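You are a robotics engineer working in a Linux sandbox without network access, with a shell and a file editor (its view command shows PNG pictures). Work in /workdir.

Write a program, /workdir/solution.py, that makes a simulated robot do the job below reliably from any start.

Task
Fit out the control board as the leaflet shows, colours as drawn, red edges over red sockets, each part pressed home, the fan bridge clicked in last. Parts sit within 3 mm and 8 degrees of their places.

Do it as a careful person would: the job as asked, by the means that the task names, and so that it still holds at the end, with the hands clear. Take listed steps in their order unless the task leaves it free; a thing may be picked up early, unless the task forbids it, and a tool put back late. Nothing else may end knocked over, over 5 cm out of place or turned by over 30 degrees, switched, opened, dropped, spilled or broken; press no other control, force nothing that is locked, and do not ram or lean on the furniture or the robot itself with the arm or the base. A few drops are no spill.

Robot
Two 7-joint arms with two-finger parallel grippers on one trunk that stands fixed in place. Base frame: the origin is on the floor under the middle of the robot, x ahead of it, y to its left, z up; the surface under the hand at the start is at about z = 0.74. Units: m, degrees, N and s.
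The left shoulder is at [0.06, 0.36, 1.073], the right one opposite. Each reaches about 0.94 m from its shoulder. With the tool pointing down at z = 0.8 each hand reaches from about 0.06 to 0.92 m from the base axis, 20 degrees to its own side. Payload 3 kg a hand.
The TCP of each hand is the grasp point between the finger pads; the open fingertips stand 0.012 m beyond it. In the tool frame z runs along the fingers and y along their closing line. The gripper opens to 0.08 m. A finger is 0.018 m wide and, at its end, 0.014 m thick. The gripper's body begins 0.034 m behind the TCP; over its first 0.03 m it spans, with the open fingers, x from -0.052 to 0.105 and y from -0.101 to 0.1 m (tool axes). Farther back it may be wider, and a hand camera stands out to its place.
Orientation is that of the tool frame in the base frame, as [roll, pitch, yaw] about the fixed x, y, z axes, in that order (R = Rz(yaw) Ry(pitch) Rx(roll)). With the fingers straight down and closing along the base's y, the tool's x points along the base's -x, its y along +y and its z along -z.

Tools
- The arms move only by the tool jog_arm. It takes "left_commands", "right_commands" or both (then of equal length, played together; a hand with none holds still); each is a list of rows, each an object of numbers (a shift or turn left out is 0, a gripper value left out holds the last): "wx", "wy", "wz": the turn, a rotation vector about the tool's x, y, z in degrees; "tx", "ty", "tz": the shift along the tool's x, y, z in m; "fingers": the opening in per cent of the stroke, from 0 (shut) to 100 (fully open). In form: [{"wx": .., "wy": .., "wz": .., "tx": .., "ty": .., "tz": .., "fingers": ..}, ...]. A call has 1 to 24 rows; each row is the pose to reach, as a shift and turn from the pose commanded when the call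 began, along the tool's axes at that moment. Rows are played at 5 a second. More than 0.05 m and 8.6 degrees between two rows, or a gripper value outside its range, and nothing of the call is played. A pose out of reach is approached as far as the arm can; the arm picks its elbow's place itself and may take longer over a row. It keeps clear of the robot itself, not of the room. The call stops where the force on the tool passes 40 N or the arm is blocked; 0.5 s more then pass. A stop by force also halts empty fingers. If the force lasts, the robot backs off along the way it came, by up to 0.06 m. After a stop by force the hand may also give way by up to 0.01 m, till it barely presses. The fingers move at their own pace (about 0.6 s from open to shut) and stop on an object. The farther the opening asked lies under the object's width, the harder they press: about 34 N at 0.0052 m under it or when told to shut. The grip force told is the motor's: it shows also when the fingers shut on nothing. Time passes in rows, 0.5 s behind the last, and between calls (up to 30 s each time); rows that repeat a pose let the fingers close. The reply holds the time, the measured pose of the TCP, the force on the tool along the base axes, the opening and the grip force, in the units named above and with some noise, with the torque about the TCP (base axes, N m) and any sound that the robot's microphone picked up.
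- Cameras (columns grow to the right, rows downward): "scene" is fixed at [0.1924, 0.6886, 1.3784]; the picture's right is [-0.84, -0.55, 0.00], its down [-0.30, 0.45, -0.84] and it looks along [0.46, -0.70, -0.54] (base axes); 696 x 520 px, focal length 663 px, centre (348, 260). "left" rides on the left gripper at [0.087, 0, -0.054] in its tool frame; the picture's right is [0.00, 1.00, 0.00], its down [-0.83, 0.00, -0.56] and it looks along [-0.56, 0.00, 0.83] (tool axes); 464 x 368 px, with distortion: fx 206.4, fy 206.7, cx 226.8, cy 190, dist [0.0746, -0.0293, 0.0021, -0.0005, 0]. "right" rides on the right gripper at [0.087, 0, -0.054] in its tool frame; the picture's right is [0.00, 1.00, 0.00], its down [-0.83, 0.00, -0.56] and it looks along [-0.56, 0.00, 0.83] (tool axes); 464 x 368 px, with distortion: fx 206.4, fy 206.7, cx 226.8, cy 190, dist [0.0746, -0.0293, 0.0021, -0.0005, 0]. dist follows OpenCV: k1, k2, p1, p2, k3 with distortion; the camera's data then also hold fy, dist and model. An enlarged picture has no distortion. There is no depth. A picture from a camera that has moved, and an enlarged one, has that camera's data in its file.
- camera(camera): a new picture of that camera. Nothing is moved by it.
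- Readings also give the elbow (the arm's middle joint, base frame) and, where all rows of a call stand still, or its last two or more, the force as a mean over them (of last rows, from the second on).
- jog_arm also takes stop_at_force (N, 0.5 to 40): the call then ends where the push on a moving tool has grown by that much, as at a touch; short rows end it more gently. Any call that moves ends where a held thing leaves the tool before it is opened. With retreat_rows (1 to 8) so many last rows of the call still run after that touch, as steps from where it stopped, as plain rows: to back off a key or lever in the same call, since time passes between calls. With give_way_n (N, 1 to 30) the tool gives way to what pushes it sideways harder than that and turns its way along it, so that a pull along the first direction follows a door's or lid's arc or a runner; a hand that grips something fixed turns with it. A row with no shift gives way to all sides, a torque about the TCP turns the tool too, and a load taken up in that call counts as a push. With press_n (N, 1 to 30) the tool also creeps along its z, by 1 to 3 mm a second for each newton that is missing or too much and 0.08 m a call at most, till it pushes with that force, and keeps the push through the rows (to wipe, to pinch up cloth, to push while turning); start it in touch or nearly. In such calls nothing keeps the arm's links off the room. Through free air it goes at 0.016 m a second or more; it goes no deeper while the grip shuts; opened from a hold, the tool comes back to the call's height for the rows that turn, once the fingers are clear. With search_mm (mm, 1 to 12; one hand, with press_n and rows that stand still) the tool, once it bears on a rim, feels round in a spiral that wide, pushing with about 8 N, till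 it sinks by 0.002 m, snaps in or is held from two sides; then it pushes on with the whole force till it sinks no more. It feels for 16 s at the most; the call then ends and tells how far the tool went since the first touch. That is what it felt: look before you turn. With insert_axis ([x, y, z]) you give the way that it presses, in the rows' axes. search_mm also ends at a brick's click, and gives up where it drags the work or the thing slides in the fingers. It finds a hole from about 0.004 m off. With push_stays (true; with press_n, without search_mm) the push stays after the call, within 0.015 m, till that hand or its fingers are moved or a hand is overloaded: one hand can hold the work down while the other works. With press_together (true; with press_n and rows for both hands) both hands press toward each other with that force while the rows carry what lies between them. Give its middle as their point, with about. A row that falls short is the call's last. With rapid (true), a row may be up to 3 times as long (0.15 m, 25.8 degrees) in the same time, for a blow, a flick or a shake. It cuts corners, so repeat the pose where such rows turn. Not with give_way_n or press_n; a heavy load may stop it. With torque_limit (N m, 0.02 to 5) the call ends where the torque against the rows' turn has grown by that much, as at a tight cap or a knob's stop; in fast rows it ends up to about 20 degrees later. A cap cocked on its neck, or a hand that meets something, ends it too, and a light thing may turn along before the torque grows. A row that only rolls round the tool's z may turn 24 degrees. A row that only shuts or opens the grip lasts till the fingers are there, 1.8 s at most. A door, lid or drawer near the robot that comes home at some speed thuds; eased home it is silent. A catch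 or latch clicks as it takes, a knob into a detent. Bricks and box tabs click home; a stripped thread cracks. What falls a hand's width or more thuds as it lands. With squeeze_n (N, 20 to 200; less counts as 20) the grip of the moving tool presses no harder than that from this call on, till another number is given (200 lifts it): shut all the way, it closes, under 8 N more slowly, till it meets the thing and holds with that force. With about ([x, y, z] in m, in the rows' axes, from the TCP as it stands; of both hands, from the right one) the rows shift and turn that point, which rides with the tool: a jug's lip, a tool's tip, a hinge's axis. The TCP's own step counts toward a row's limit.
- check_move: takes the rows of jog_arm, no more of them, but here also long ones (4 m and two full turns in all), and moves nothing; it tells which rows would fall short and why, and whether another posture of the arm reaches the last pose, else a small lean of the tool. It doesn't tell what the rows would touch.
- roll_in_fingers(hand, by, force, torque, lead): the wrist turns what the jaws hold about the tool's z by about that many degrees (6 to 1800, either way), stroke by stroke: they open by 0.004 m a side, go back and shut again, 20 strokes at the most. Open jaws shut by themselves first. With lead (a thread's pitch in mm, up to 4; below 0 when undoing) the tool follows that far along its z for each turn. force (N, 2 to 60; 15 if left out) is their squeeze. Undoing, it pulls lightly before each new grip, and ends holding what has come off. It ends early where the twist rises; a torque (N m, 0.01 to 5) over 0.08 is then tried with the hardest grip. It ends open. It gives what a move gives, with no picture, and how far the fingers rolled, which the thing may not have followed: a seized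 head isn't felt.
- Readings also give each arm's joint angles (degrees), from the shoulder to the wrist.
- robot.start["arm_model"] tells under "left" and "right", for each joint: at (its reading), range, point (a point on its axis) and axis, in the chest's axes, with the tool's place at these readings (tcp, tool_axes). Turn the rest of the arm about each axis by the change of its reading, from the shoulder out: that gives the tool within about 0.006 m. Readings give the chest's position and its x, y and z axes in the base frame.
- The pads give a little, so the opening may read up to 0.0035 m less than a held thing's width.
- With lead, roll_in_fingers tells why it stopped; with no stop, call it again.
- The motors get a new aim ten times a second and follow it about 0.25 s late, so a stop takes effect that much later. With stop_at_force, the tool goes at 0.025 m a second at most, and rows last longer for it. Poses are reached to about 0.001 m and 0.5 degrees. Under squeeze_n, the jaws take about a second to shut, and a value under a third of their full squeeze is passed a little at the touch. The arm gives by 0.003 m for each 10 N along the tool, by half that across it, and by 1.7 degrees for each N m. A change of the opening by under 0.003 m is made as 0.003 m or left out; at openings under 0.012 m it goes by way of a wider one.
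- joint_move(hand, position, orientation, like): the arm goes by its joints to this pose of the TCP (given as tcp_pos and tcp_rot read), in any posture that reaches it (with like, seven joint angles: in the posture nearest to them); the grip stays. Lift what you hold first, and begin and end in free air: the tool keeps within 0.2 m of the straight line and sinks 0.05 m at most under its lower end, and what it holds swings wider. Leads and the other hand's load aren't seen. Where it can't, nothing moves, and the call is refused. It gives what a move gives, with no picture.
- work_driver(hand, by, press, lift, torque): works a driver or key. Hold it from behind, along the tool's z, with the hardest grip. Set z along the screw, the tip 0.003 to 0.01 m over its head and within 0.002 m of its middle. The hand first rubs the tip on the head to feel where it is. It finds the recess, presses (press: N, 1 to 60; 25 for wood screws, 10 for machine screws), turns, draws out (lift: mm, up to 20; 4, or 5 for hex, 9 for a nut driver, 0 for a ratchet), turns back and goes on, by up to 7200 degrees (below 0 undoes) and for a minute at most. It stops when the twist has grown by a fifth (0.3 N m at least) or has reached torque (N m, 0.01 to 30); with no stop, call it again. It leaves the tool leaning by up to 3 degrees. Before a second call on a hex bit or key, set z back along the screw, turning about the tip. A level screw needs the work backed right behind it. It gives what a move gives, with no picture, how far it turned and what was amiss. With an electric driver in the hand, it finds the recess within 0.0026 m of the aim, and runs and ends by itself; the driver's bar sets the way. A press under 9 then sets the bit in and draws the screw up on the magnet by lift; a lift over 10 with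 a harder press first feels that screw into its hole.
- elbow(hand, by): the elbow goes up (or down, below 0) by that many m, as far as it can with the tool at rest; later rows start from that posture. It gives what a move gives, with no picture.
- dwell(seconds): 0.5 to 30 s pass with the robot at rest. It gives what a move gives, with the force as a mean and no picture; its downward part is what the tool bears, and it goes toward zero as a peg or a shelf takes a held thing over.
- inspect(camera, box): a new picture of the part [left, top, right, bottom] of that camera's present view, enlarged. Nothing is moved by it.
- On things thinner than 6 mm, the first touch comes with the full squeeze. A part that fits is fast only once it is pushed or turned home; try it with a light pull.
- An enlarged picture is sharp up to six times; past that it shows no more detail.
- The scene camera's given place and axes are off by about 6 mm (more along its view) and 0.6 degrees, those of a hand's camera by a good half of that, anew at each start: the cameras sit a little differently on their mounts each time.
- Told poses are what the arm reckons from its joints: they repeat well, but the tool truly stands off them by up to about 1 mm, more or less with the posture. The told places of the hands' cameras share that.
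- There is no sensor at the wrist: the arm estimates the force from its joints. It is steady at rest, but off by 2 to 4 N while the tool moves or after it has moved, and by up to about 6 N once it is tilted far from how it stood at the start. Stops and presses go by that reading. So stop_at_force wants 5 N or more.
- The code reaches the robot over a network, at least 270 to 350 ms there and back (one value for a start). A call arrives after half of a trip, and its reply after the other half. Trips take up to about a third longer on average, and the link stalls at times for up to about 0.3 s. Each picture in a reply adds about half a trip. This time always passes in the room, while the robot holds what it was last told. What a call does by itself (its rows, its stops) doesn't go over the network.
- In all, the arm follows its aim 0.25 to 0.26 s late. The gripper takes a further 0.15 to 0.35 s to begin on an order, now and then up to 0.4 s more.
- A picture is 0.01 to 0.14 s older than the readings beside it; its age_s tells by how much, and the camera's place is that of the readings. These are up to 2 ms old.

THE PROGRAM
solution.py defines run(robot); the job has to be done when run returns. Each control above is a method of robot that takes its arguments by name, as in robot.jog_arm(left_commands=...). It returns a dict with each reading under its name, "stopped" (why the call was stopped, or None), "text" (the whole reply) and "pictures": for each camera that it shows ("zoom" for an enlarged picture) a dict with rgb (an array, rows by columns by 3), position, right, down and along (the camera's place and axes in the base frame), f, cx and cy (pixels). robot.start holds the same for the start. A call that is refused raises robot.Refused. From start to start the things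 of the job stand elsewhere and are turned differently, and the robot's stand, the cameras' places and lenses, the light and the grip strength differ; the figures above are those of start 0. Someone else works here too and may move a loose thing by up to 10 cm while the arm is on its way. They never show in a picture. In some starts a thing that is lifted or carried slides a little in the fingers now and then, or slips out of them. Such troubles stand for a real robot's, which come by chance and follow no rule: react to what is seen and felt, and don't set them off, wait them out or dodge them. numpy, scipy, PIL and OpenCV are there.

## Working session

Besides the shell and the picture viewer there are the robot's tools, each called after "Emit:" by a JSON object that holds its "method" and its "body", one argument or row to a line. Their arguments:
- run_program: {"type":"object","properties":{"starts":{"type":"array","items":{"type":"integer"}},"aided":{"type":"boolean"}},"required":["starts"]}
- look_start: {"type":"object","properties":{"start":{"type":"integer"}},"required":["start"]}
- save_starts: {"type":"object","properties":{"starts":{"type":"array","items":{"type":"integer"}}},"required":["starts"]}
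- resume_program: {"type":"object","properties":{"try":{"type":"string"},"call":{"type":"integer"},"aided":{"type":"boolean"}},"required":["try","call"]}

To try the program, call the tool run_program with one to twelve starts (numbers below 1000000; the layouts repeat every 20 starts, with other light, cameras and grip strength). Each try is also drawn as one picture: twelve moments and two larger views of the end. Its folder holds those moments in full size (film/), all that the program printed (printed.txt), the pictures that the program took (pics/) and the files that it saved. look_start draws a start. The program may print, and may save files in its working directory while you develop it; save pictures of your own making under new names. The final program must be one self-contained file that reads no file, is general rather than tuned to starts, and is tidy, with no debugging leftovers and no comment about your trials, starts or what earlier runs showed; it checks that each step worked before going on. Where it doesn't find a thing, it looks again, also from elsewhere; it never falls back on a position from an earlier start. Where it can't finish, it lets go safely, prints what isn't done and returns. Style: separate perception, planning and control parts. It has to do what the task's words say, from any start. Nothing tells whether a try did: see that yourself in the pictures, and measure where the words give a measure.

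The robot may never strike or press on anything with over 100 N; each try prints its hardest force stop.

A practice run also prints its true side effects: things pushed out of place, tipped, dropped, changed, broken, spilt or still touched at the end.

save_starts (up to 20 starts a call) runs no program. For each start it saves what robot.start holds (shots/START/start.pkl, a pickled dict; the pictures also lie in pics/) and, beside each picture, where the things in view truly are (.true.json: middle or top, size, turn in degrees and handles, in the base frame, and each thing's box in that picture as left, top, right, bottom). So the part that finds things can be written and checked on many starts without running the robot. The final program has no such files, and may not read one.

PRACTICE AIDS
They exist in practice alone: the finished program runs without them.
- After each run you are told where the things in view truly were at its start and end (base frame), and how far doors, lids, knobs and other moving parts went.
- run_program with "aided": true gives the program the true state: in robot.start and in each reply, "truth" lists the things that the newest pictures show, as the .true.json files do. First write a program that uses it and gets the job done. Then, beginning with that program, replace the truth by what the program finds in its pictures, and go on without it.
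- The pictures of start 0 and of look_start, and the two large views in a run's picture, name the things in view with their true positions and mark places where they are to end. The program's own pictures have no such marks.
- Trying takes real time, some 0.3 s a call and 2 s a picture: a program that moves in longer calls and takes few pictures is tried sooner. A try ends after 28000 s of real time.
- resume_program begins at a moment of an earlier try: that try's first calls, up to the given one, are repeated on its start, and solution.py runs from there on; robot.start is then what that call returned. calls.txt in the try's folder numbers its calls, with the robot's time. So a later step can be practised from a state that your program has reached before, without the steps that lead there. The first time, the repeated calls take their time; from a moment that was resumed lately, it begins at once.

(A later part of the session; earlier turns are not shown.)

```bash
cd /workdir; cat src/30_scene.py src/32_eyes.py src/24_search.py src/22_fit.py; cat dev/dbg.py dev/lg.sh dev/xr.py
```

```text
# ======================================================================================
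# Perception: what is known of the table
# ======================================================================================

@dataclass(eq=False)
class Thing:
    shape: Shape
    frame: np.ndarray
    kind: Kind = None

    @property
    def middle(self):
        return apply(self.frame, self.shape.centre)


def part_at(kind, frame):
    return Thing(kind.shape, frame, kind)


def gripper_at(tool, opening):
    return [Thing(fingers(opening), tool), Thing(PALM, tool)]


@dataclass
class Scene:
    board: Thing = None
    leaflet: Thing = None
    holders: list = field(default_factory=list)
    loose: list = field(default_factory=list)
    seated: list = field(default_factory=list)

    def things(self, without=None):
        known = [self.board, self.leaflet] + self.holders + self.loose + self.seated
        return [thing for thing in known if thing is not None and thing is not without]

    def obstacles(self, without=None):
        if self.board is None:
            return [Thing(TABLE_TOP, pose([0, 0, TABLE]))]
        return [Thing(shape, pose([*self.board.frame[:2, 3], TABLE])) for shape in (TABLE_TOP, WALLS)] + [
            Thing(CAPACITORS, self.board.frame)] + self.things(without)

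    def socket(self, number):
        """The frame of a part that sits in this socket."""
        name, x, y = BOARD_SOCKETS[number]
        return self.board.frame @ pose(np.array([x, y, PCB_TOP + SOCKET_HEIGHT[name]]) * MM)

    def on_table(self, point):
        x, y = (point - self.board.frame[:3, 3])[:2]
        return -0.24 < x < 0.36 and -0.56 < y < 0.53

    def on_board(self, point):
        return bool((np.abs(apply(inverse(self.board.frame), point)[:2]) < [0.1, 0.07]).all())


class Eyes:
    """Turns the pictures of the hands' cameras into poses; it never moves the robot."""

    def __init__(self, body, scene):
        self.body, self.scene = body, scene
        self.corrections = dict.fromkeys(HANDS, np.eye(4))
        self.balances = dict.fromkeys(HANDS, np.ones(3))
        self.finders = {kind: Finder(kind.shape) for kind in set(STEPS)}

    def plain(self, hand, point=None, size=None):
        """The camera's whole picture, or one of about this size round a point."""
        picture = self.body.picture(hand, point, size, self.corrections[hand])
        return View(picture, self.corrections[hand], self.balances[hand])

    def look(self, hand, point=None, size=None, known=()):
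        """A picture in which the grippers and the known things are noted."""
        view = self.plain(hand, point, size)
        for shape in (fingers(self.body.width(hand)), Shape(PALM.boxes[:2])):
            view.block(shape, self.body.tool(hand))
        for thing in gripper_at(self.body.tool(OTHER[hand]), self.body.width(OTHER[hand])):
            view.block(thing.shape, thing.frame)
        self.note(view, known)
        return view

    def note(self, view, things):
        coarse = view.f < 300
        for thing in things:
            if thing is self.scene.leaflet:
                view.expect(thing.shape, thing.frame, 10 * MM, True)
            elif thing in self.scene.holders:
                view.expect(Shape([np.r_[piece[:7], BLACK] for piece in thing.shape.boxes]), thing.frame, 4 * MM, False)
            else:
                view.expect(thing.shape, thing.frame, 2.5 * MM, coarse or thing.kind is not None)

    def place_leaflet(self, views):
        if views:
            frame, agreement = find_leaflet(views, self.scene.board)
            if agreement > 0.45 or self.scene.leaflet is None:
                self.scene.leaflet = Thing(LEAFLET, frame)

    def place_holders(self, named_views):
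        self.scene.holders = []
        for side in HANDS:
            views = [copy.copy(view) for view in named_views.get(side, [])]
            for view in views:
                view.expected, view.hidden_by = view.expected.copy(), []
                self.note(view, [self.scene.board, self.scene.leaflet])
            if views:
                frame, clearness = find_holder(views, self.scene.board.frame @ pose([-0.25 * SIDE[side], -0.02, 0]), 0.16, 42)
                if clearness > 0.4:
                    self.scene.holders.append(Thing(holder_shape(side), frame))

    def fit_board(self, views, reaches):
        """The board's pose as these views have it, or None where it does not show clearly."""
        board = self.scene.board
        hold = held_near(board.frame, np.array([4, 4, 2]) * MM, np.array([0.1, 0.1, 1]))
        frame, seen = fit_shape(views, board.shape, board.frame, reaches, hold)
        return frame if edge_support(views, board.shape, seen)[0] > 0.55 else None

    def read_board(self, view):
        """The socket for each step of the leaflet, going by the colours on the board."""
        def share(number, colour, points):
            pixels = view.pixels(points, self.scene.socket(number))
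            return sample(view.colours[..., colour], pixels[None]).mean()

        numbers = {name: [n for n, socket in enumerate(BOARD_SOCKETS) if socket[0] == name] for name in SOCKET_HEIGHT}
        patch, rim = lattice((-2, 2), (-8, 8), -SOCKET_HEIGHT["driver"], 2), lattice((-9, 9), (-2, 2), 0, 2)
        numbers["driver"].sort(key=lambda n: share(n, GOLD, patch) > 0.3)
        numbers["fuse"].sort(key=lambda n: share(n, RED, rim) - share(n, GOLD, rim))
        colours = [GOLD, RED] if numbers["fuse"][0] < numbers["fuse"][1] else [RED, GOLD]
        self.scene.board.shape = board_shape(colours)
        return [n for name in SOCKET_HEIGHT for n in numbers[name]]

    def confirm(self, kind, view, frame, shift, degrees, axes_of=None):
        """A part's pose near the one expected, or None if the view does not bear one out."""
        match = self.finders[kind].near(view, frame, held_near(frame, np.asarray(shift), np.asarray(degrees), axes_of))
        return match if match.good else None

    def in_hand(self, kind, view, tool, expected):
        """The pose of a part between the fingers, also where it has slid or turned there, or None."""
        def hold(frame):
            return held_near(frame, np.array([1.2, 0.6, 1.2]) * MM, np.array([1.5, 3, 1.5]), tool)

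        finder = self.finders[kind]
        best = finder.near(view, expected, hold(expected))
        if best.support < 0.7:
            slides = [tool @ pose(np.array([x, 0, z]) * MM, turn("y", by)) @ inverse(tool) @ expected
                      for x, z in ((0, 0), (5, 0), (-5, 0), (0, 5), (0, -5)) for by in (0, -15, 15, -35, 35)]
            rivals = [finder.refine([view], frame, (20, 14, 9, 6, 4, 3, 2), hold(frame)) for frame in slides]
            rival = max(rivals + [finder.search([view], apply(expected, kind.shape.centre))], key=lambda match: match.score)
            if rival.score > best.score + 0.03 and rival.support > max(best.support, 0.5):
                best = rival
        return best if best.good else None

    def identify(self, views, near, kinds):
        """The part that two close views show about at this place, or None."""
        rays, areas = [], 0
        for view in views:
            patches = patches_toward(view, near, 0.07 if kinds == [BRIDGE] else 0.018)
            if patches:
                middle = np.average([patch.point for patch in patches], 0, [patch.areas.sum() for patch in patches])
                rays.append((view.camera[:3, 3], unit(middle - view.camera[:3, 3])))
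                areas = areas + sum(patch.areas for patch in patches)
        if len(rays) < len(views):
            return None
        across = [np.eye(3) - np.outer(along, along) for _, along in rays]
        prior = np.diag([0.02, 0.02, 5 if kinds == [BRIDGE] else 0.02])
        middle = np.linalg.solve(sum(across) + prior, sum(a @ eye for a, (eye, _) in zip(across, rays)) + prior @ near)
        found = [(self.finders[kind].search(views, middle, TABLE), kind) for kind in kinds if areas[kind.colour] > 20e-6]
        found = [(match.score * kind.shape.radius, match, kind) for match, kind in found
                 if match.good and match.support > 0.5]
        if not found:
            return None
        _, match, kind = max(found, key=lambda entry: entry[0])
        return part_at(kind, settled(kind, match.frame))


def in_place(frame, seat):
    return distance(frame[:3, 3], seat[:3, 3]) < 2.6 * MM and angle_of(inverse(seat) @ frame) < 7


def settled(kind, frame):
    """A measured pose, put right on the table where it all but touches it."""
    above = apply(frame, kind.shape.corners)[:, 2].min() - TABLE
    return shifted(frame, -above * UP) if above < 1.8 * MM else frame


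def patches_toward(view, point, within):
    """The sightings that lie about on the line of sight to a point."""
    eye = view.camera[:3, 3]
    return [patch for patch in sightings(view)
            if np.linalg.norm(np.cross(patch.point - eye, unit(point - eye))) < within]


def still_there(views, part):
    """False if the views show bare table where the part lay."""
    shares = []
    for view in views:
        mask = (view.silhouette(part.shape, part.frame) >= 0) & (view.open > 0)
        if mask.sum() > 30:
            shares.append(standing_out(view).max(2)[mask].mean())
    return max(shares, default=1) > 0.12


# ======================================================================================
# Perception: finding how a part lies
# ======================================================================================

@dataclass
class Match:
    """A pose of a part, with the shares of its outline and of its colours that the pictures bear out."""
    frame: np.ndarray
    seen: list
    support: float
    colour: float
    score: float

    @property
    def good(self):
        return min(self.support, self.colour) > 0.42 and self.support + self.colour > 1.12


class Finder:
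    """Compares a picture with small drawings of a shape, seen from all sides."""

    CELLS = 22
    WORTH = {BLACK: 0.5, PALE: 0.15, NONE: 0.05}

    def __init__(self, shape):
        self.shape = shape
        self.cell = 2 * np.linalg.norm(shape.corners - shape.centre, axis=1).max() / self.CELLS
        self.palette = sorted(set(shape.colour))
        self.worth = np.float32([self.WORTH.get(colour, 1.0) for colour in self.palette])
        height = np.linspace(-1, 1, 220) * 0.997
        around = np.arange(220) * np.pi * (3 - np.sqrt(5))
        looks = np.column_stack([np.sqrt(1 - height ** 2) * np.cos(around),
                                 np.sqrt(1 - height ** 2) * np.sin(around), height])
        self.sides = [axes(UP, look) for look in looks]
        self.drawings = np.array([self.draw(side).ravel() for side in self.sides])

    def grid(self, cells, fine):
        ticks = (np.arange(cells * fine) + 0.5 - cells * fine / 2) * self.cell / fine
        return np.stack(list(np.meshgrid(ticks, ticks)) + [np.zeros((cells * fine,) * 2)], -1)

    def draw(self, side):
        away = 0.13 + 2 * self.shape.radius
        rays = (self.grid(self.CELLS, 3).reshape(-1, 3) + [0, 0, away]) @ side.T
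        depth, number = self.shape.cast(self.shape.centre - side[:, 2] * away, rays)
        colour = np.where(np.isfinite(depth), self.shape.colour[number], -1)
        share = (colour[:, None] == self.palette).reshape(self.CELLS, 3, self.CELLS, 3, -1)
        return share.mean((1, 3), dtype=np.float32)

    def evidence(self, view, rows=slice(None), columns=slice(None)):
        """For pixels and each colour of the shape: above zero where the shape is likely to show it there."""
        seen = view.colours[rows, columns][..., self.palette]
        fresh = 1 - 0.7 * view.expected[rows, columns][..., self.palette]
        return seen * self.worth * fresh - 0.8 * (1 - seen)

    def guesses(self, view, near, count):
        """The likeliest poses with the middle about at this place, all unlike each other."""
        slack = 5
        scale = view.f / distance(near, view.camera[:3, 3])
        evidence = cv2.GaussianBlur(self.evidence(view) * view.open[..., None], (0, 0), 0.35 * self.cell * scale)
        evidence = evidence.reshape(evidence.shape[:2] + (-1,))
        facing = axes(view.camera[:3, 1], near - view.camera[:3, 3])
        grid, found = self.grid(self.CELLS + 2 * slack, 1), []
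        for roll in range(0, 360, 12):
            plane = pose(near, facing @ turn("z", roll))
            pixels = view.pixels(grid, plane)
            patch = sample(evidence, pixels).reshape(grid.shape[:2] + (-1,)) * view.inside(pixels)[..., None]
            windows = np.lib.stride_tricks.sliding_window_view(patch, (self.CELLS,) * 2, (0, 1))
            scores = windows.transpose(0, 1, 3, 4, 2).reshape((2 * slack + 1) ** 2, -1) @ self.drawings.T
            for side in np.argsort(-scores.max(0))[:25]:
                row, column = divmod(scores[:, side].argmax(), 2 * slack + 1)
                middle = pose(np.array([column - slack, row - slack, 0]) * self.cell, self.sides[side].T)
                found.append((scores[:, side].max(), plane @ middle @ pose(-self.shape.centre)))
        chosen = []
        for _, frame in sorted(found, key=lambda pair: -pair[0]):
            if all(angle_of(frame[:3, :3].T @ other[:3, :3]) > 28 for other in chosen):
                chosen.append(frame)
                if len(chosen) == count:
                    break
        return chosen

    def rate(self, views, frame, seen):
        """How well a pose explains the pictures."""
        found = agreed = wanted = 0.0
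        for view, there in zip(views, seen):
            middle = apply(there, self.shape.centre)
            plane = pose(middle, axes(view.camera[:3, 1], middle - view.camera[:3, 3]))
            pixels = view.pixels(self.grid(self.CELLS, 3).reshape(-1, 3), plane)
            pixels = np.rint(pixels[view.inside(pixels)]).astype(int)
            depth, number = view.cast(self.shape, there, pixels)
            hit = np.isfinite(depth) & (view.cover(pixels) > depth - 2 * MM)
            layer = np.searchsorted(self.palette, self.shape.colour[number[hit]])
            rows, columns = pixels[hit, 1], pixels[hit, 0]
            found += self.evidence(view, rows, columns)[np.arange(len(layer)), layer].sum()
            agreed += view.colours[rows, columns, self.shape.colour[number[hit]]] @ self.worth[layer]
            wanted += self.worth[layer].sum()
        support, length = edge_support(views, self.shape, seen)
        cover = found / len(views) / (3 * self.CELLS) ** 2
        return Match(frame, seen, support, agreed / (wanted + 1), cover + 0.1 * support + 0.012 * length / self.shape.radius)

    def refine(self, views, frame, reaches, hold=None, play=0.0):
        return self.rate(views, *fit_shape(views, self.shape, frame, reaches, hold, play))

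    def near(self, view, frame, hold):
        """The pose near this one that explains a view best."""
        scale = view.f / distance(apply(frame, self.shape.centre), view.camera[:3, 3])
        tries = [self.refine([view], frame, np.geomspace(min(3 * MM * scale, 26), 2, 8), hold)]
        for x, y in [(0, 0)] + [(x, y) for x in (-1, 0, 1) for y in (-1, 0, 1) if x or y] + [(2, 0), (-2, 0), (0, 2), (0, -2)]:
            if max(match.support for match in tries) > 0.88:
                break
            start = shifted(frame, view.camera[:3, :2] @ [x, y] * 1.3 * MM)
            tries.append(self.refine([view], start, (10, 7, 5, 4, 3, 2), hold))
        return self.refine([view], max(tries, key=lambda match: match.score).frame, (6, 4, 4, 3, 2), hold)

    def search(self, views, near, floor=-np.inf):
        """The pose that explains the views best, of those that keep above a floor."""
        def worth(match):
            return match.score - (apply(match.frame, self.shape.corners)[:, 2].min() < floor - 3 * MM)

        tries = []
        for frame in itertools.chain(*zip(*(self.guesses(view, near, 10) for view in views))):
            tries.append(self.refine(views, frame, (30, 20, 14, 9, 6, 4), play=0.7 * MM))
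            if len(tries) >= 6 and max(tries, key=worth).support > 0.8:
                break
        tries.sort(key=worth, reverse=True)
        return max((self.refine(views, match.frame, (12, 8, 6, 4, 3, 2), play=0.7 * MM) for match in tries[:3]), key=worth)


def fit_shape(views, shapes, frame, reaches, hold=None, play=0.0):
    """Moves a shape (or one for each view) till its outlines lie on the edges in all views.

    hold(frame) gives residuals to keep small; play is how far each camera may stand off its given place.
    Returns the pose, and the pose as each view sees it.
    """
    shapes = shapes if isinstance(shapes, list) else [shapes] * len(views)
    to_centre, radius = pose(shapes[0].centre), shapes[0].radius
    offsets = np.zeros((len(views), 3))
    spread = play * np.array([1, 1, 3])

    def moved(x):
        middle = frame @ to_centre @ twist(x[:6]) @ inverse(to_centre)
        nudges = offsets + x[6:].reshape(-1, 3) if play else offsets
        return middle, [shifted(middle, view.camera[:3, :3] @ n) for view, n in zip(views, nudges)], nudges

    def errors(x):
        return np.concatenate([m.errors(view, T) for m, view, T in zip(matches, views, moved(x)[1])])

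    def prior(x):
        middle, _, nudges = moved(x)
        return np.r_[x[:3] / (1.5 * MM), x[3:6] * radius / (1.5 * MM),
                     (nudges / spread).ravel() if play else [], [] if hold is None else hold(middle)]

    count = 6 + (offsets.size if play else 0)
    seen = [frame] * len(views)
    for reach in reaches:
        matches = [match_edges(view, shape, T, reach) for view, shape, T in zip(views, shapes, seen)]
        weights = np.concatenate([m.weights for m in matches])
        if weights.sum() < 1:
            break
        frame, seen, offsets = moved(descend(errors, count, weights, max(0.8, reach / 2.5), prior))
    return frame, seen


def held_near(expected, shift, degrees, frame_of_axes=None):
    """A hold for fit_shape: the spread of the shift and of the turn from a pose, along the axes of a frame."""
    along = np.eye(3) if frame_of_axes is None else frame_of_axes[:3, :3]

    def hold(frame):
        spin = Rotation.from_matrix(frame[:3, :3] @ expected[:3, :3].T).as_rotvec(degrees=True)
        return np.r_[(frame[:3, 3] - expected[:3, 3]) @ along / shift, spin @ along / degrees]
    return hold


def edge_support(views, shape, seen):
    """The share of the outline that has an edge right on it, and the length by which found edges outdo missing ones."""
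    hits, length = [], 0.0
    for view, frame in zip(views, seen):
        matches = match_edges(view, shape, frame, 3)
        found = (np.abs(matches.errors(view, frame)) < 1.5) * matches.clearness
        hits.append(found[~matches.faint])
        length += (found - 0.4).sum() * 6 * distance(apply(frame, shape.centre), view.camera[:3, 3]) / view.f
    hits = np.concatenate(hits)
    return float(hits.sum() / (len(hits) + 5)), length / len(views)


# ---- dev instrumentation ----
import pickle,time,os,traceback
np.set_printoptions(precision=2,suppress=True,linewidth=220)
_LOG=open('log.txt','w'); _N=[0]; _T0=time.time(); _B=[None]
def log(*a):
    print('%6.1f'%(_B[0].reading['time'] if _B[0] else 0),*a,file=_LOG); _LOG.flush()
def _ov(views,items,name):
    ims=[]
    for k,v in enumerate(views):
        s=1.5; im=cv2.resize(np.clip(v.rgb[:,:,::-1]*255,0,255).astype(np.uint8),None,fx=s,fy=s,interpolation=cv2.INTER_CUBIC)
        for sh,T,col in items:
            T=T[k] if isinstance(T,list) else T
            for p in outline(v,sh.fine,T,3/s,0,True)[1]:
                q=(p+0.5)*s-0.5; im[int(round(q[1])),int(round(q[0]))]=col
        ims.append(cv2.resize(im[::-1,::-1],(696,552)))
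    _N[0]+=1; f='o%03d_%s'%(_N[0],name); cv2.imwrite(f+'.jpg',np.hstack(ims),[1,92]); return f
def _pv(views): return [dict(rgb=(v.rgb*200).astype(np.uint8),f=v.f,centre=v.centre,told=v.told,camera=v.camera,open=v.open.astype(np.uint8),expected=np.packbits(v.expected>0),hidden=[(s.boxes,T) for s,T in v.hidden_by]) for v in views]
def _d(A,B):
    s=step_of(inverse(A)@B); return '%s %s'%((s[:3]*1000).round(1),np.degrees(s[3:]).round(1))
def _wrap(cls,name,after=None,before=None):
    f=getattr(cls,name)
    def g(self,*a,**k):
        if before: before(self,*a,**k)
        r=f(self,*a,**k)
        if after: after(self,r,*a,**k)
        return r
    setattr(cls,name,g)
def _init(self,r,*a): _B[0]=self
_wrap(Body,'__init__',_init)
def _play(self,r,hand,rows,**o):
    t=self.reading['text']; extra=t[:t.find('time:')].strip()
    L=[l.replace('it sank and bears again, or is held from two sides','sank').replace('; the commanded pose is now the measured one','').replace('tool went since the first touch','went')[:150] for l in t.split('\n') if l and not l.startswith(('left_','right_','chest','time')) and 'joints allow' not in l and 'head pan' not in l and not l.startswith('truth')]
    if L: log('   play',hand,{k:v for k,v in o.items() if k!='insert_axis'},L,self.reading[hand+'_contact_force'])
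_wrap(Body,'play',_play)
def _jog(self,r,hand,target,*a,**k):
    if not r: log('   jog short',hand,_d(target,self.tool(hand)))
_wrap(Body,'jog',_jog)
_wrap(Body,'set_fingers',lambda self,r,hand,o: o==0 and log('   shut',hand,self.width(hand)))
def _swing(self,r,hand,p):
    e=np.degrees(np.abs(self.posture(hand)-p).max())
    if not r or e>12: log('   swing',hand,r,'%.0f'%e,np.degrees(p).round(),self.reading['stopped'])
_wrap(Body,'swing',_swing)
_TN={'blue':'stepper driver','gold':'stepper driver','radi':'radio module','rela':'relay','term':'terminal plug','red ':'blade fuse','yell':'blade fuse','firm':'firmware stick','fan ':'fan bridge'}
_TR=[None]
def _truth(kind,frame):
    if not _TR[0]: return ''
    c=apply(frame,kind.shape.centre); L=[t for t in _TR[0] if t['name']==_TN[kind.name[:4]] and 'centre' in t]
    if not L: return 'T none'
    t=min(L,key=lambda t:distance(t['centre'],c)); return 'T err %s tilt %s/%.0f'%(((c-t['centre'])*1000).round(1),t.get('tilt',0),angle_between(frame[:3,2],UP))
def _report(what,self,r,kind,view,frame,a):
    m=r or self.finders[kind].rate([view],frame,[frame])
    f=_ov([view],[(kind.shape,frame,(255,0,255))]+([(kind.shape,m.seen,(255,255,0))] if r else []),what)
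    pickle.dump((_pv([view]),kind.name,frame,a,{}),open(f+'.pkl','wb'))
    log('  '+what,'OK' if r else 'FAIL',f[:4],'s%.2f c%.2f'%(m.support,m.colour),_d(frame,m.frame),_truth(kind,m.frame))
_wrap(Eyes,'confirm',lambda self,r,kind,view,frame,*a: _report('conf',self,r,kind,view,frame,a))
_wrap(Eyes,'in_hand',lambda self,r,kind,view,tool,frame: _report('hand',self,r,kind,view,frame,(tool,)))
def _ident(self,r,views,near,kinds):
    f=_ov(views,[(r.shape,r.frame,(255,255,0))] if r else [],'id')
    pickle.dump((_pv(views),near,[k.name for k in kinds]),open(f+'.pkl','wb'))
    log('  identify',f,r and r.kind.name,r and (r.middle*1000).round(),r and (_truth(r.kind,r.frame) or 'tilt %.0f'%angle_between(r.frame[:3,2],UP)))
_wrap(Eyes,'identify',_ident)
def _fb(self,r,views,reaches):
    T=self.scene.board.frame if r is None else r
    log('  board',_ov(views,[(self.scene.board.shape,T,(255,255,0))],'board'),r is not None and _d(self.scene.board.frame,r),'s%.2f'%edge_support(views,self.scene.board.shape,[T]*len(views))[0])
_wrap(Eyes,'fit_board',_fb)
_wrap(Scout,'calibrate',lambda self,r,hand: log('calib',hand,_d(np.eye(4),self.eyes.corrections[hand])))
_wrap(Scout,'read_board',lambda self,r: log('sockets',r,self.scene.board.frame[:3,3]*1000))
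_wrap(Scout,'survey',lambda self,r: log('surveyed; missing',[k.name for k in self.missing()],'holders',len(self.scene.holders),'leaflet',(apply(inverse(self.scene.board.frame),self.scene.leaflet.frame[:3,3])*1000).round()),lambda self: log('SURVEY',self.surveys))
_wrap(Fitter,'pick_up',None,lambda self,part,p: log('PICK',part.kind.name,p.stance.hand,'w%.1f lean%.0f own%.0f m%.2f'%(p.grip.width*1000,lean_of(p.stance.tool),lean_of(p.grip.tool),p.merit),'at',(p.grip.tool[:3,3]*1000).round(1),'close',p.grip.tool[:3,1]))
_wrap(Fitter,'pass_over',None,lambda self,m: log('PASS',m.giver.hand,'top w%.1f tip%.1f close%s m%.2f z%.2f'%(m.top.width*1000,(m.top.tool[2,3]-FINGERTIP)*1000,m.top.tool[:3,1],m.top.merit,m.giver.tool[2,3])))
_wrap(Fitter,'put_down',None,lambda self,h: log('PUT',h))
_wrap(Fitter,'seat',None,lambda self,s,n,*a: log('SEAT',s.hand,n))
_wrap(Fitter,'close_on',lambda self,r,h,*a: log('  closed',h,self.body.width(h),self.body.reading[h+'_grip_force'],self.body.reading[h+'_contact_force']))
def _note(self,what,seat,hand,kind=None):
    if kind:
        v=self.eyes.look(hand,None if kind is BRIDGE else apply(seat,kind.shape.centre),0.06)
        self.eyes.confirm(kind,v,seat,np.array([0.3,0.3,3])*MM,3)
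    else: log('  ',what,_d(seat,self.body.held(hand)),self.body.reading[hand+'_contact_force'],self.body.width(hand))
Fitter.note=_note
_K={k.name:k for k in STEPS}
def _st(t): return None if t is None else (t.shape.boxes if t.kind is None else None,t.frame,t.kind and t.kind.name)
def _ut(d): return None if d is None else (Thing(Shape(d[0]),d[1]) if d[2] is None else part_at(_K[d[2]],d[1]))
def _save(self,*a,**k):
    b,sc=self.body,self.scene
    d=dict(start=dict(b.robot.start),corr=self.eyes.corrections,bal=self.eyes.balances,off=b.offsets,
      loads={h:l and (l.kind.name,l.grip.tool,l.grip.width,l.reading) for h,l in b.loads.items()},
      board=_st(sc.board),leaflet=_st(sc.leaflet),holders=[_st(t) for t in sc.holders],loose=[_st(t) for t in sc.loose],seated=[_st(t) for t in sc.seated],sockets=_SOCK[0],unsure=self.unsure,surveys=self.surveys)
    f='st_%06.1f.pkl'%b.reading['time']; pickle.dump(d,open(f,'wb'))
_SOCK=[None]
_wrap(Scout,'read_board',lambda self,r: _SOCK.__setitem__(0,r))
_wrap(Fitter,'advance',None,_save)
class _Proxy:
    def __init__(self,robot,start): self._r=robot; self.start=start
    def __getattr__(self,n):
        f=getattr(self._r,n)
        if n=='Refused': return f
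        def g(**k):
            try:
                r=f(**k)
                if r.get('truth') and r.get('pictures'): _TR[0]=r['truth']['things'] if isinstance(r['truth'],dict) else r['truth']
                if n=='joint_move' and 'heard' in r['text']: log('   swing',[l for l in r['text'].split('\n') if 'heard' in l])
                return r
            except self._r.Refused as e: log('   REFUSED',str(e)[:300]); raise
        return g
def restore(robot,f):
    d=pickle.load(open('/workdir/runs/'+f,'rb')); self=Fitter(_Proxy(robot,d['start'])); b,sc=self.body,self.scene
    b.reading=robot.dwell(seconds=0.5); self.eyes.corrections,self.eyes.balances,b.offsets=d['corr'],d['bal'],d['off']
    b.loads={h:l and Load(_K[l[0]],Grip(l[1],l[2]),l[3]) for h,l in d['loads'].items()}
    sc.board,sc.leaflet=_ut(d['board']),_ut(d['leaflet']); sc.holders,sc.loose,sc.seated=([_ut(t) for t in d[k]] for k in ('holders','loose','seated'))
    self.unsure,self.surveys=d.get('unsure',False),d.get('surveys',1)
    _SOCK[0]=d['sockets']; return self,d['sockets']
_print=print
_run=run
def run(robot):
    global print
    def print(*a,**k):
        if not k: log('PRINT',*a)
        _print(*a,**k)
    try: _run(_Proxy(robot,robot.start))
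    except Exception: log(traceback.format_exc()); raise
    log('END real %.0f'%(time.time()-_T0))
#!/bin/bash
# lg.sh RUN from to : compact log
awk -v a=${2:-0} -v b=${3:-1e9} '($1+0>=a && $1+0<=b) || $1+0==0' /workdir/runs/$1/log.txt | sed -E "s/\"(left|right) joints allow[^\"]*\",? ?//; s/it sank and bears again.*one/sank/; s/blue stepper driver/blue/; s/gold stepper driver/gold/; s/tool went since the first touch/went/" | grep -v "} \[\] " | grep -v "shut " | cut -c1-${4:-200}
def _run(robot):
    fitter,sockets=restore(robot,open('/workdir/dev/resume.txt').read().strip())
    try:
        for kind,socket in list(zip(STEPS,sockets))[len(fitter.scene.seated):][:_COUNT]: fitter.fit(kind,socket)
    except Trouble as t: print('Stopped',t)
    fitter.withdraw()
_COUNT=12
```

```bash
cd /workdir; cat src/20_view.py src/26_layout.py src/40_arm.py; ls runs | tail -30
```

```text
# ======================================================================================
# Perception: pictures and colours
# ======================================================================================

def ramp(value, zero, one):
    return np.clip((value - zero) / (one - zero), 0, 1)


def colour_maps(rgb):
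    """For each pixel, how well it agrees with each of the named colours (0 to 1)."""
    hsv = cv2.cvtColor(rgb, cv2.COLOR_RGB2HSV)
    hue, saturation, value = hsv[..., 0], hsv[..., 1], hsv[..., 2]
    vivid = ramp(saturation, 0.28, 0.48) * ramp(saturation * value, 0.02, 0.06)
    warm = ramp(saturation, 0.36, 0.56) * ramp(saturation * value, 0.03, 0.08)

    def band(middle, width, fade):
        return ramp(np.abs((hue - middle + 180) % 360 - 180), width + fade, width)

    maps = np.zeros(rgb.shape[:2] + (len(COLOURS),), np.float32)
    maps[..., BLUE] = vivid * band(222, 20, 14)
    maps[..., GREEN] = vivid * band(132, 35, 20)
    maps[..., RED] = vivid * band(355, 14, 8)
    maps[..., ORANGE] = warm * band(22, 9, 8)
    maps[..., GOLD] = warm * band(46, 14, 8)
    maps[..., PURPLE] = vivid * band(275, 22, 14)
    coloured = maps.max(2)
    maps[..., BLACK] = (1 - coloured) * ramp(value, 0.48, 0.28)
    maps[..., PALE] = (1 - coloured) * ramp(value, 0.10, 0.24)
    maps[..., NONE] = 1 - coloured
    return maps


class View:
    """A picture without distortion, with the pose of its camera."""

    def __init__(self, picture, correction=None, balance=(1, 1, 1)):
        rgb = np.asarray(picture["rgb"])
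        self.open = np.ones(rgb.shape[:2], np.float32)
        self.f, self.centre = picture["f"], np.array([picture["cx"], picture["cy"]]) - 0.5
        if picture.get("dist") is not None:
            lens = np.array([[self.f, 0, self.centre[0]], [0, picture["fy"], self.centre[1]], [0, 0, 1]])
            plain = lens.copy()
            plain[1, 1] = self.f
            rgb, inside = (cv2.undistort(image, lens, np.asarray(picture["dist"], float), None, plain)
                           for image in (rgb, self.open))
            self.open = cv2.erode(np.float32(inside > 0.99), np.ones((3, 3)))
        self.rgb = rgb.astype(np.float32) / 255 * np.float32(balance)
        self.size = np.array(rgb.shape[1::-1])
        self.told = pose(picture["position"], axes(picture["down"], picture["along"]))
        self.camera = self.told if correction is None else self.told @ correction
        self.colours = colour_maps(cv2.GaussianBlur(self.rgb, (0, 0), 0.8))
        self.expected = np.zeros_like(self.colours)
        self.hidden_by = []
        self._blurred = {}

    def blurred(self, sigma):
        if sigma not in self._blurred:
            self._blurred[sigma] = cv2.GaussianBlur(np.sqrt(self.rgb), (0, 0), sigma)
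        return self._blurred[sigma]

    def pixels(self, points, frame=None):
        """Where points lie in the picture; they are given in the base frame or in that of a thing."""
        local = apply(inverse(self.camera) @ (np.eye(4) if frame is None else frame), points)
        return local[..., :2] / np.maximum(local[..., 2:], 1e-4) * self.f + self.centre

    def rays(self, pixels):
        flat = (np.asarray(pixels, float) - self.centre) / self.f
        return np.concatenate([flat, np.ones_like(flat[..., :1])], -1) @ self.camera[:3, :3].T

    def on_level(self, pixels, height):
        rays = self.rays(pixels)
        return self.camera[:3, 3] + rays * (height - self.camera[2, 3]) / np.minimum(rays[..., 2:], -1e-3)

    def inside(self, pixels, margin=0):
        return ((pixels >= margin) & (pixels <= self.size - 1 - margin)).all(-1)

    def cast(self, shape, frame, pixels):
        back = inverse(frame)
        return shape.cast(apply(back, self.camera[:3, 3]), self.rays(pixels) @ back[:3, :3].T)

    def silhouette(self, shape, frame, grow=0.0):
        """For each pixel, the number of the last box of the shape that covers it, or -1."""
        numbers = np.full(self.open.shape, -1, np.int32)
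        signs = np.array(list(itertools.product((-1, -0.5, 0, 0.5, 1), repeat=3)))
        to_camera = inverse(self.camera) @ frame
        for number, (middle, half) in enumerate(zip(shape.middle, shape.half)):
            points = middle + signs * (half + grow)
            points = points[apply(to_camera, points)[:, 2] > 0.015]
            if len(points) > 2:
                cv2.fillConvexPoly(numbers, cv2.convexHull(np.rint(self.pixels(points, frame)).astype(np.int32)), number)
        return numbers

    def expect(self, shape, frame, grow, any_colour):
        """Notes a known thing, so that its colours are not taken for those of another."""
        numbers = self.silhouette(shape, frame)
        size = 2 * int(grow * self.f / distance(apply(frame, shape.centre), self.camera[:3, 3]) + 1.5) + 1
        for colour in [None] if any_colour else set(shape.colour):
            mask = (numbers >= 0) & ((colour is None) | (shape.colour[numbers] == colour))
            mask = cv2.dilate(mask.astype(np.uint8), np.ones((size, size), np.uint8)) > 0
            self.expected[mask, slice(None) if colour in (None, NONE) else colour] = 1
        self.hidden_by.append((shape, frame))

    def block(self, shape, frame):
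        """Notes a piece of the robot that hides what is behind it."""
        self.open[self.silhouette(shape, frame, 0.5 * MM) >= 0] = 0
        self.hidden_by.append((shape, frame))

    def cover(self, pixels):
        """Depth of the nearest thing that is known to stand in the view."""
        depth = np.full(len(pixels), np.inf)
        rays = unit(self.rays(pixels))
        for shape, frame in self.hidden_by:
            near = np.linalg.norm(np.cross(rays, apply(frame, shape.centre) - self.camera[:3, 3]), axis=1) < shape.radius
            if near.any():
                depth[near] = np.minimum(depth[near], self.cast(shape, frame, pixels[near])[0])
        return depth


def sample(image, pixels):
    """Values of an image at a two-dimensional array of places."""
    places = np.ascontiguousarray(pixels, np.float32)
    if image.ndim == 2 or image.shape[2] <= 4:
        return cv2.remap(image, places, None, cv2.INTER_LINEAR, borderMode=cv2.BORDER_REPLICATE)
    at = np.clip(np.rint(places).astype(int), 0, np.array(image.shape[1::-1]) - 1)
    return image[at[..., 1], at[..., 0]]


# ======================================================================================
# Perception: fitting shapes to edges
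# ======================================================================================

@dataclass
class Matches:
    """Points on a shape's edges, and where each was found; faint ones have one colour on both sides."""
    points: np.ndarray
    normals: np.ndarray
    found: np.ndarray
    weights: np.ndarray
    clearness: np.ndarray
    faint: np.ndarray

    def errors(self, view, frame):
        return ((view.pixels(self.points, frame) - self.found) * self.normals).sum(1)


def outline(view, shape, frame, spacing, thinnest, creases=False):
    """Visible points on the shape's edges, their normals in the picture, and the colours on both sides."""
    start, end, face_a, face_b, number = shape.edges()
    eye = apply(inverse(frame), view.camera[:3, 3])
    scale = view.f / distance(eye, shape.centre)
    facing = sum(((eye - start) * face).sum(1) > 0 for face in (face_a, face_b))
    wanted = (facing == 1) | (facing == 2) & creases
    wanted &= ((np.sort(shape.half, 1)[:, 1] * 2 * scale >= thinnest) & (shape.colour != NONE))[number]
    chosen = np.flatnonzero(wanted)
    a, b = view.pixels(start[chosen], frame), view.pixels(end[chosen], frame)
    counts = np.minimum(np.linalg.norm(b - a, axis=1) / spacing + 0.6, 60).astype(int)
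    which = np.repeat(np.arange(len(chosen)), counts)
    share = (np.arange(len(which)) - np.repeat(np.cumsum(counts) - counts, counts) + 0.5) / counts[which]
    edge = chosen[which]
    points = start[edge] + (end[edge] - start[edge]) * share[:, None]
    pixels = view.pixels(points, frame)
    normals = unit((b - a)[which] @ np.array([[0, 1], [-1, 0]]))
    outward = view.pixels(points + (face_a[edge] + face_b[edge]) * 1e-4, frame) - pixels
    normals *= np.where((outward * normals).sum(1) < 0, -1, 1)[:, None]
    depth = apply(inverse(view.camera) @ frame, points)[:, 2]
    keep = np.flatnonzero(view.inside(pixels, 3) & (depth > 0.01))
    if len(keep) == 0:
        return points[keep], pixels[keep], normals[keep], keep, keep
    pixels, normals, depth, edge = pixels[keep], normals[keep], depth[keep], edge[keep]
    sides = np.concatenate([pixels - 0.7 * normals, pixels + 1.2 * normals])
    (near_in, near_out), (box_in, box_out) = (r.reshape(2, -1) for r in view.cast(shape, frame, sides))
    inner = shape.colour[number[edge]]
    outer = np.where(np.isfinite(near_out), shape.colour[box_out], -1)
    shaded = np.where(facing[edge] == 2, box_out == box_in, creases & (near_out > depth + 0.8 * MM))
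    good = (box_in == number[edge]) & np.isfinite(near_in) & (near_out > depth - 3 / scale)
    good &= np.where(inner == outer, shaded, outer != NONE) & (view.cover(pixels) > depth - 2 * MM)
    return points[keep][good], pixels[good], normals[good], inner[good], outer[good]


def match_edges(view, shape, frame, reach):
    """Looks across the outline, up to reach pixels each way, for an edge between the right colours."""
    step, fine = max(1.0, reach / 8), reach <= 4
    points, pixels, normals, inner, outer = outline(view, shape.fine if fine else shape, frame, 5 + step, reach * 0.8, fine)
    if len(points) == 0:
        return Matches(points, normals, pixels, np.zeros(0), np.zeros(0), inner == outer)
    count = int(np.ceil(reach / step))
    offsets = np.arange(-count - 3, count + 4) * step
    lines = pixels[:, None] + offsets[None, :, None] * normals[:, None]
    profile = sample(view.blurred(round(0.7 * step, 1)), lines)
    slope = np.linalg.norm(profile[:, 2:] - profile[:, :-2], axis=2)
    colours = sample(view.colours, lines)
    row = np.arange(len(points))
    own = colours[row, :, inner]
    beyond = np.where(outer[:, None] >= 0, 0.3 + 0.7 * colours[row, :, outer], 1.0)
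    beyond = beyond * (1 - np.where((inner >= PALE) | (inner == outer), 0, 0.7)[:, None] * own)
    fits = ((0.15 if fine else 0.05) + (own[:, :-6] + own[:, 1:-5]) / 2) * (beyond[:, 5:-1] + beyond[:, 6:]) / 2
    before, here, after = slope[:, 1:-3], slope[:, 2:-2], slope[:, 3:-1]
    quality = fits * here / (here + 0.08) * ((here >= before) & (here >= after))
    best = (quality * np.exp(-0.5 * (offsets[3:-3] / reach) ** 2)).argmax(1)
    low, top, high = before[row, best], here[row, best], after[row, best]
    between = np.clip((high - low) / (2 * (2 * top - low - high) + 1e-6), -0.5, 0.5)
    found = pixels + (offsets[3:-3][best] + between * step)[:, None] * normals
    weights = quality[row, best] * view.inside(found, 2)
    clearness = ramp(top, 0.012, 0.04) * (0.6 + 0.4 * ramp(fits[row, best], 0.15, 0.4)) * (weights > 0)
    return Matches(points, normals, found, weights, clearness, inner == outer)


def descend(errors, count, weights, soft, prior, rounds=3):
    """Robust Gauss-Newton steps on count small numbers; prior gives further residuals."""
    x = np.zeros(count)
    probes = np.eye(count) * 1e-5
    now, held = errors(x), prior(x)
    jacobian = np.column_stack([(errors(p) - now) / 1e-5 for p in probes])
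    prior_jacobian = np.column_stack([(prior(p) - held) / 1e-5 for p in probes])
    for _ in range(rounds):
        w = weights / (1 + ((now + jacobian @ x) / soft) ** 2) ** 2 / soft ** 2
        normal = jacobian.T @ (jacobian * w[:, None]) + prior_jacobian.T @ prior_jacobian
        x = -np.linalg.solve(normal, jacobian.T @ (w * now) + prior_jacobian.T @ held)
    return x



# ======================================================================================
# Perception: the cameras, the board, the leaflet, the holders and loose things
# ======================================================================================

def lattice(x, y, z, step):
    """Points over a level rectangle; all in mm."""
    ticks = [np.linspace(low, high, int((high - low) / step) + 2) for low, high in (x, y)]
    return np.stack(np.meshgrid(*ticks, [z]), -1).reshape(-1, 3) * MM


def across_rim(width, depth, z, apart):
    """Pairs of points just inside and just outside the rim of a level rectangle; all in mm."""
    half = np.array([width, depth, 0]) * MM / 2
    points = lattice(about(0, width), about(0, depth), z, 12)
    outward = np.sign(points) * np.isclose(np.abs(points), half) * [1, 1, 0]
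    rim = np.abs(outward).sum(1) == 1
    return [np.concatenate([points[rim] + sign * outward[rim] * gap * MM for gap in apart]) for sign in (-1, 1)]


def masked(view, image):
    """The image with no numbers where the view is blocked, and with a rim of the same."""
    return np.pad(np.where(view.open > 0, image, np.nan).astype(np.float32), 1, constant_values=np.nan)


def contrast(views, images, pairs, frames, most=1.0):
    """For each pose, by how much the images are higher at the first point of each pair than at the second."""
    total = np.zeros(len(frames))
    for view, image in zip(views, images):
        inner, outer = (sample(masked(view, image), view.pixels(apply(frames, points)) + 1) for points in pairs)
        total += np.nan_to_num(np.clip((inner - outer) / most, -1, 1)).mean(1)
    return total / len(views)


def best_place(rate, around, spans, steps, levels=3):
    """The pose that rates highest when shifted along x, y, z and turned about z (degrees), and its rating."""
    spans, steps = np.array(spans, float), np.array(steps, float)
    for _ in range(levels):
        ticks = [np.arange(-round(span / step), round(span / step) + 1) * step for span, step in zip(spans, steps)]
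        moves = np.stack(np.meshgrid(*ticks), -1).reshape(-1, 4)
        frames = np.tile(around, (len(moves), 1, 1))
        frames[:, :3, 3] += moves[:, :3]
        frames[:, :3, :3] = turn("z", moves[:, 3:]) @ around[:3, :3]
        ratings = np.concatenate([rate(frames[n:n + 4000]) for n in range(0, len(frames), 4000)])
        around, spans, steps = frames[ratings.argmax()], np.minimum(spans, steps), steps / 3
    return around, ratings.max()


def white_balance(view):
    """The gains that make the plain surfaces in a picture grey."""
    rgb = view.rgb.reshape(-1, 3)
    plain = np.median(rgb[(rgb.min(1) > 0.68 * rgb.max(1)) & (rgb.max(1) > 0.25)], 0)
    return plain.mean() / plain


def calibrate_camera(views, openings, levels):
    """How a hand's camera sits off its given place, or None if its pads do not show.

    The views show the hand's own pads at these openings; levels are pairs of a view and the board's pose in it.
    """
    darkness = [-np.log(view.blurred(1.0).mean(2) + 0.05) for view in views]
    rims = [[], []]
    for y in (3, 5, 7):
        for (x, z), (dx, dz) in (((-8.7, -5.2), (-1, -1)), ((8.7, 10.05), (1, 1))):
            for gap in (0.7, 2):
                rims[0].append((x - dx * gap, y, z - dz * gap))
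                rims[1].append((x + dx * gap, y, z + dz * gap))
    for z, gap in itertools.product((-2, 2, 6), (0.7, 2)):
        rims[0] += [(8.7, 9.46 - gap, z), (8.7, gap, z)]
        rims[1] += [(8.7, 9.46 + gap, z), (8.7, -gap, z)]

    def rate(frames):
        total = 0
        for view, dark, opening in zip(views, darkness, openings):
            pairs = [np.array(rim) * MM + [0, opening / 2, 0] for rim in rims]
            pairs = [np.concatenate([points, points * [1, -1, 1]]) for points in pairs]
            total += contrast([view], [dark], pairs, view.told @ frames @ inverse(MOUNT), 0.25)
        return total

    rough, _ = best_place(rate, np.eye(4), (0.012, 0.012, 0.03, 0), (0.0015, 0.0015, 0.003, 1), 2)
    shapes = [pads(opening) for opening in openings]
    start = views[0].told @ rough @ inverse(MOUNT)

    def correction(tool):
        return inverse(MOUNT) @ inverse(tool) @ views[0].told

    def level(tool):
        tilts = [(view.told @ correction(tool) @ inverse(view.camera) @ board)[:2, 2] for view, board in levels]
        return np.r_[np.degrees(np.ravel(tilts)) / 0.05, np.degrees(step_of(correction(tool))[3:]) / 0.5]

    frame, _ = fit_shape(views, shapes, start, (6, 4, 3, 2, 2), level)
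    if min(edge_support([view], shape, [frame])[0] for view, shape in zip(views, shapes)) < 0.45:
        return None
    return correction(frame)


def find_board(views, near=None):
    """The rough pose of the board, and how clearly it shows."""
    pairs = across_rim(200, 140, PCB_TOP, (4, 12))
    pairs[0] = np.concatenate([pairs[0], lattice((-85, 85), (-55, 55), PCB_TOP, 25)])
    pairs[1] = np.resize(pairs[1], pairs[0].shape)
    green = [view.colours[..., GREEN] for view in views]
    around, spans = (pose([0.6, 0, TABLE], turn("z", -90)), (0.3, 0.36, 0, 30)) if near is None else (
        near, (0.03, 0.03, 0, 10))
    return best_place(lambda frames: contrast(views, green, pairs, frames), around, spans, (0.015, 0.015, 1, 10))


def find_leaflet(views, board):
    """The pose of the leaflet's card behind the board, and how well its print agrees (0 to 1)."""
    ink = np.array([[".+#".index(mark) for mark in line] for line in LEAFLET_PRINT], float)
    rows, columns = np.indices(ink.shape).reshape(2, -1)
    points = apply(LEAFLET_LEAN, np.column_stack([columns * 12 - 204, 254.3 - rows * 11.83, 0 * rows]) * MM)
    images = [masked(view, np.where(view.silhouette(board.shape, board.frame) < 0,
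                                    -view.blurred(view.f / 100).mean(2), np.nan)) for view in views]

    def rate(frames):
        total = 0
        for view, image in zip(views, images):
            dark = sample(image, view.pixels(apply(frames, points)) + 1)
            shown = np.isfinite(dark)
            count = shown.sum(1, keepdims=True) + 1e-6
            a, b = (np.where(shown, v - np.where(shown, v, 0).sum(1, keepdims=True) / count, 0)
                    for v in (dark, ink.ravel()))
            total += (a * b).sum(1) / np.sqrt((a * a).sum(1) * (b * b).sum(1) + 1e-6) * np.sqrt(shown.mean(1))
        return total / len(views)

    foot, agreement = best_place(rate, board.frame @ pose([0, 0.17, 0]), (0.12, 0.24, 0, 30), (0.012, 0.015, 1, 5))
    return foot @ LEAFLET_LEAN, agreement


def find_holder(views, around, span, degrees):
    """The pose of a grey holder, and how clearly it shows."""
    pairs = across_rim(160, 110, 4, (2.5, 7))
    darkness = [np.where(view.expected.any(2) | (view.colours[..., NONE] < 0.5), np.nan,
                         -np.log(view.blurred(1.0).mean(2) + 0.02)) for view in views]
    return best_place(lambda frames: contrast(views, darkness, pairs, frames, 0.08), around,
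                      (span, span, 0, degrees), (0.008, 0.008, 1, 6))


@dataclass
class Sighting:
    """A patch on the table that nothing known accounts for: its length, and its areas by colour."""
    point: np.ndarray
    length: float
    areas: np.ndarray

    @property
    def vivid(self):
        return self.areas.sum() - self.areas[BLACK]


def standing_out(view):
    """Where a picture is vivid, or much darker than its surroundings."""
    value = view.rgb.max(2)
    small = cv2.resize((value * 200).astype(np.uint8), None, fx=0.2, fy=0.2, interpolation=cv2.INTER_AREA)
    around = cv2.resize(cv2.medianBlur(small, 2 * int(view.f / 40) + 3), value.shape[::-1]) / 200
    marks = view.colours.copy()
    marks[..., [NONE, PALE]] = 0
    marks[..., BLACK] *= value < 0.45 * around
    return marks * view.open[..., None]


def sightings(view):
    fresh = standing_out(view) * (1 - view.expected)
    mask = cv2.morphologyEx((fresh.max(2) > 0.5).astype(np.uint8), cv2.MORPH_CLOSE, np.ones((3, 3), np.uint8))
    count, labels, stats, centres = cv2.connectedComponentsWithStats(mask)
    found = []
    for n in range(1, count):
        point = view.on_level(centres[n], TABLE + 0.012)
        pixel = apply(inverse(view.camera), point)[2] / view.f
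        steep = angle_between(view.camera[:3, 3] - point, UP) < 62
        if steep and stats[n, 4] * pixel ** 2 > 30e-6 and stats[n, 2:4].max() * pixel < 0.22:
            points = view.on_level(np.argwhere(labels == n)[:, ::-1], TABLE + 0.012)
            point = np.average(points, 0, apply(inverse(view.camera), points)[:, 2] ** 3)
            found.append(Sighting(point, stats[n, 2:4].max() * pixel, fresh[labels == n].sum(0) * pixel ** 2))
    return found


# ======================================================================================
# Planning: the arms
# ======================================================================================

class Arm:
    """Kinematics of one arm; joint angles are in radians, one row for each posture."""

    EASY = np.radians([0, 0, 0, 120, 0, 65, -20])
    STIFFNESS = np.array([0.6, 0.15, 1.2, 0.1, 0.25, 0.1, 0.02])
    RADII = np.array([0.075] * 3 + [0.07, 0.06, 0.06, 0.06, 0.065] * 2 + [0.05, 0.055, 0.055])

    def __init__(self, model, chest):
        self.zero = np.radians(model["at"])
        self.low, self.high = np.radians(model["range"]).T
        self.points = apply(chest, model["point"])
        self.axes = unit(model["axis"]) @ chest[:3, :3].T
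        self.tool = chest @ pose(model["tcp"], np.transpose(model["tool_axes"]))
        self.cross = np.cross(np.eye(3)[None], self.axes[:, None])

    def forward(self, angles):
        """The tool's poses, and the points and axes of all joints."""
        change = np.atleast_2d(angles) - self.zero
        link = np.tile(np.eye(4), (len(change), 1, 1))
        step = link.copy()
        points, directions = np.zeros((2, len(change), 7, 3))
        for j, cross in enumerate(self.cross):
            points[:, j] = link[:, :3, :3] @ self.points[j] + link[:, :3, 3]
            directions[:, j] = link[:, :3, :3] @ self.axes[j]
            by = change[:, j, None, None]
            step[:, :3, :3] = np.eye(3) + np.sin(by) * cross + (1 - np.cos(by)) * (cross @ cross)
            step[:, :3, 3] = self.points[j] - step[:, :3, :3] @ self.points[j]
            link = link @ step
        return link @ self.tool, points, directions

    def strain(self, angles):
        """How awkward postures are: far from the easy one, or near the end of a joint's range."""
        spare = np.minimum(angles - self.low, self.high - angles)
        return (self.STIFFNESS * (angles - self.EASY) ** 2 + 12 * np.maximum(0.45 - spare, 0) ** 2).sum(-1)

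    def solve(self, targets, seeds, rounds=30, ease=0.5):
        """Postures for the target poses, begun at the seeds, and whether each one gets there."""
        angles = np.array(seeds, float)
        for n in range(rounds + 1):
            tools, points, directions = self.forward(angles)
            spin = Rotation.from_matrix(targets[:, :3, :3] @ tools[:, :3, :3].transpose(0, 2, 1)).as_rotvec()
            error = np.concatenate([targets[:, :3, 3] - tools[:, :3, 3], 0.3 * spin], 1)
            if n == rounds:
                break
            lever = np.cross(directions, tools[:, None, :3, 3] - points)
            jacobian = np.concatenate([lever, 0.3 * directions], 2).transpose(0, 2, 1)
            slope = self.STIFFNESS * (angles - self.EASY)
            slope += 12 * (np.maximum(0.45 - self.high + angles, 0) - np.maximum(0.45 - angles + self.low, 0))
            drift = np.clip(-slope * ease, -0.15, 0.15) * (n < rounds - 6)
            wanted = error - np.einsum("nij,nj->ni", jacobian, drift)
            push = np.linalg.solve(jacobian @ jacobian.transpose(0, 2, 1) + 2e-4 * np.eye(6), wanted[..., None])
            step = drift + np.einsum("nij,ni->nj", jacobian, push[..., 0])
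            step *= np.minimum(1, 0.5 / (np.abs(step).max(1, keepdims=True) + 1e-9))
            angles = np.clip(angles + step, self.low + 0.08, self.high - 0.08)
        return angles, np.linalg.norm(error, axis=1) < 1.5 * MM

    def postures(self, targets):
        """Several postures for each target pose, and their strains (endless where they fall short)."""
        seeds = np.tile(self.EASY, (6, 1))
        seeds[:, [4, 6]] = np.radians(list(itertools.product((-45, 45), (-150, -45, 60))))
        angles, reached = self.solve(np.repeat(targets, len(seeds), 0), np.tile(seeds, (len(targets), 1)))
        strains = np.where(reached, self.strain(angles), np.inf)
        return angles.reshape(len(targets), -1, 7), strains.reshape(len(targets), -1)

    def follow(self, posture, target):
        """The posture for a pose near to that of a known posture, or None."""
        angles, reached = self.solve(target[None], posture[None], 14, 0.1)
        return angles[0] if reached[0] else None

    def spheres(self, angles):
        """The middles of the spheres that hold the links, for each posture; RADII gives their sizes."""
        tools, points, directions = self.forward(angles)
        shoulder, upper, elbow, wrist, flange = (points[:, j] for j in (1, 2, 3, 5, 6))
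        middles = [shoulder + (upper - shoulder) * share for share in (0.3, 0.65, 1)]
        for sign in (-1, 1):
            middles += [elbow + (wrist - elbow) * share + sign * 0.05 * directions[:, 3 if share < 0.3 else 5]
                        for share in (0, 0.25, 0.5, 0.75, 1)]
        middles += [flange - tools[:, :3, 2] * back for back in (0.02, 0.07, 0.12)]
        return np.stack(middles, 1)
007_start4
008_start11
008_start12
008_start13
008_start14
008_start15
008_start16
008_start17
008_start18
008_start19
009_start0
010_start0
010_start4
010_start7
011_start0
011_start4
012_start0
012_start4
013_start4
014_start4
015_start0
015_start4
015_start5
015_start8
016_start12
016_start4
016_start5
016_start7
016_start8
016_start9
```

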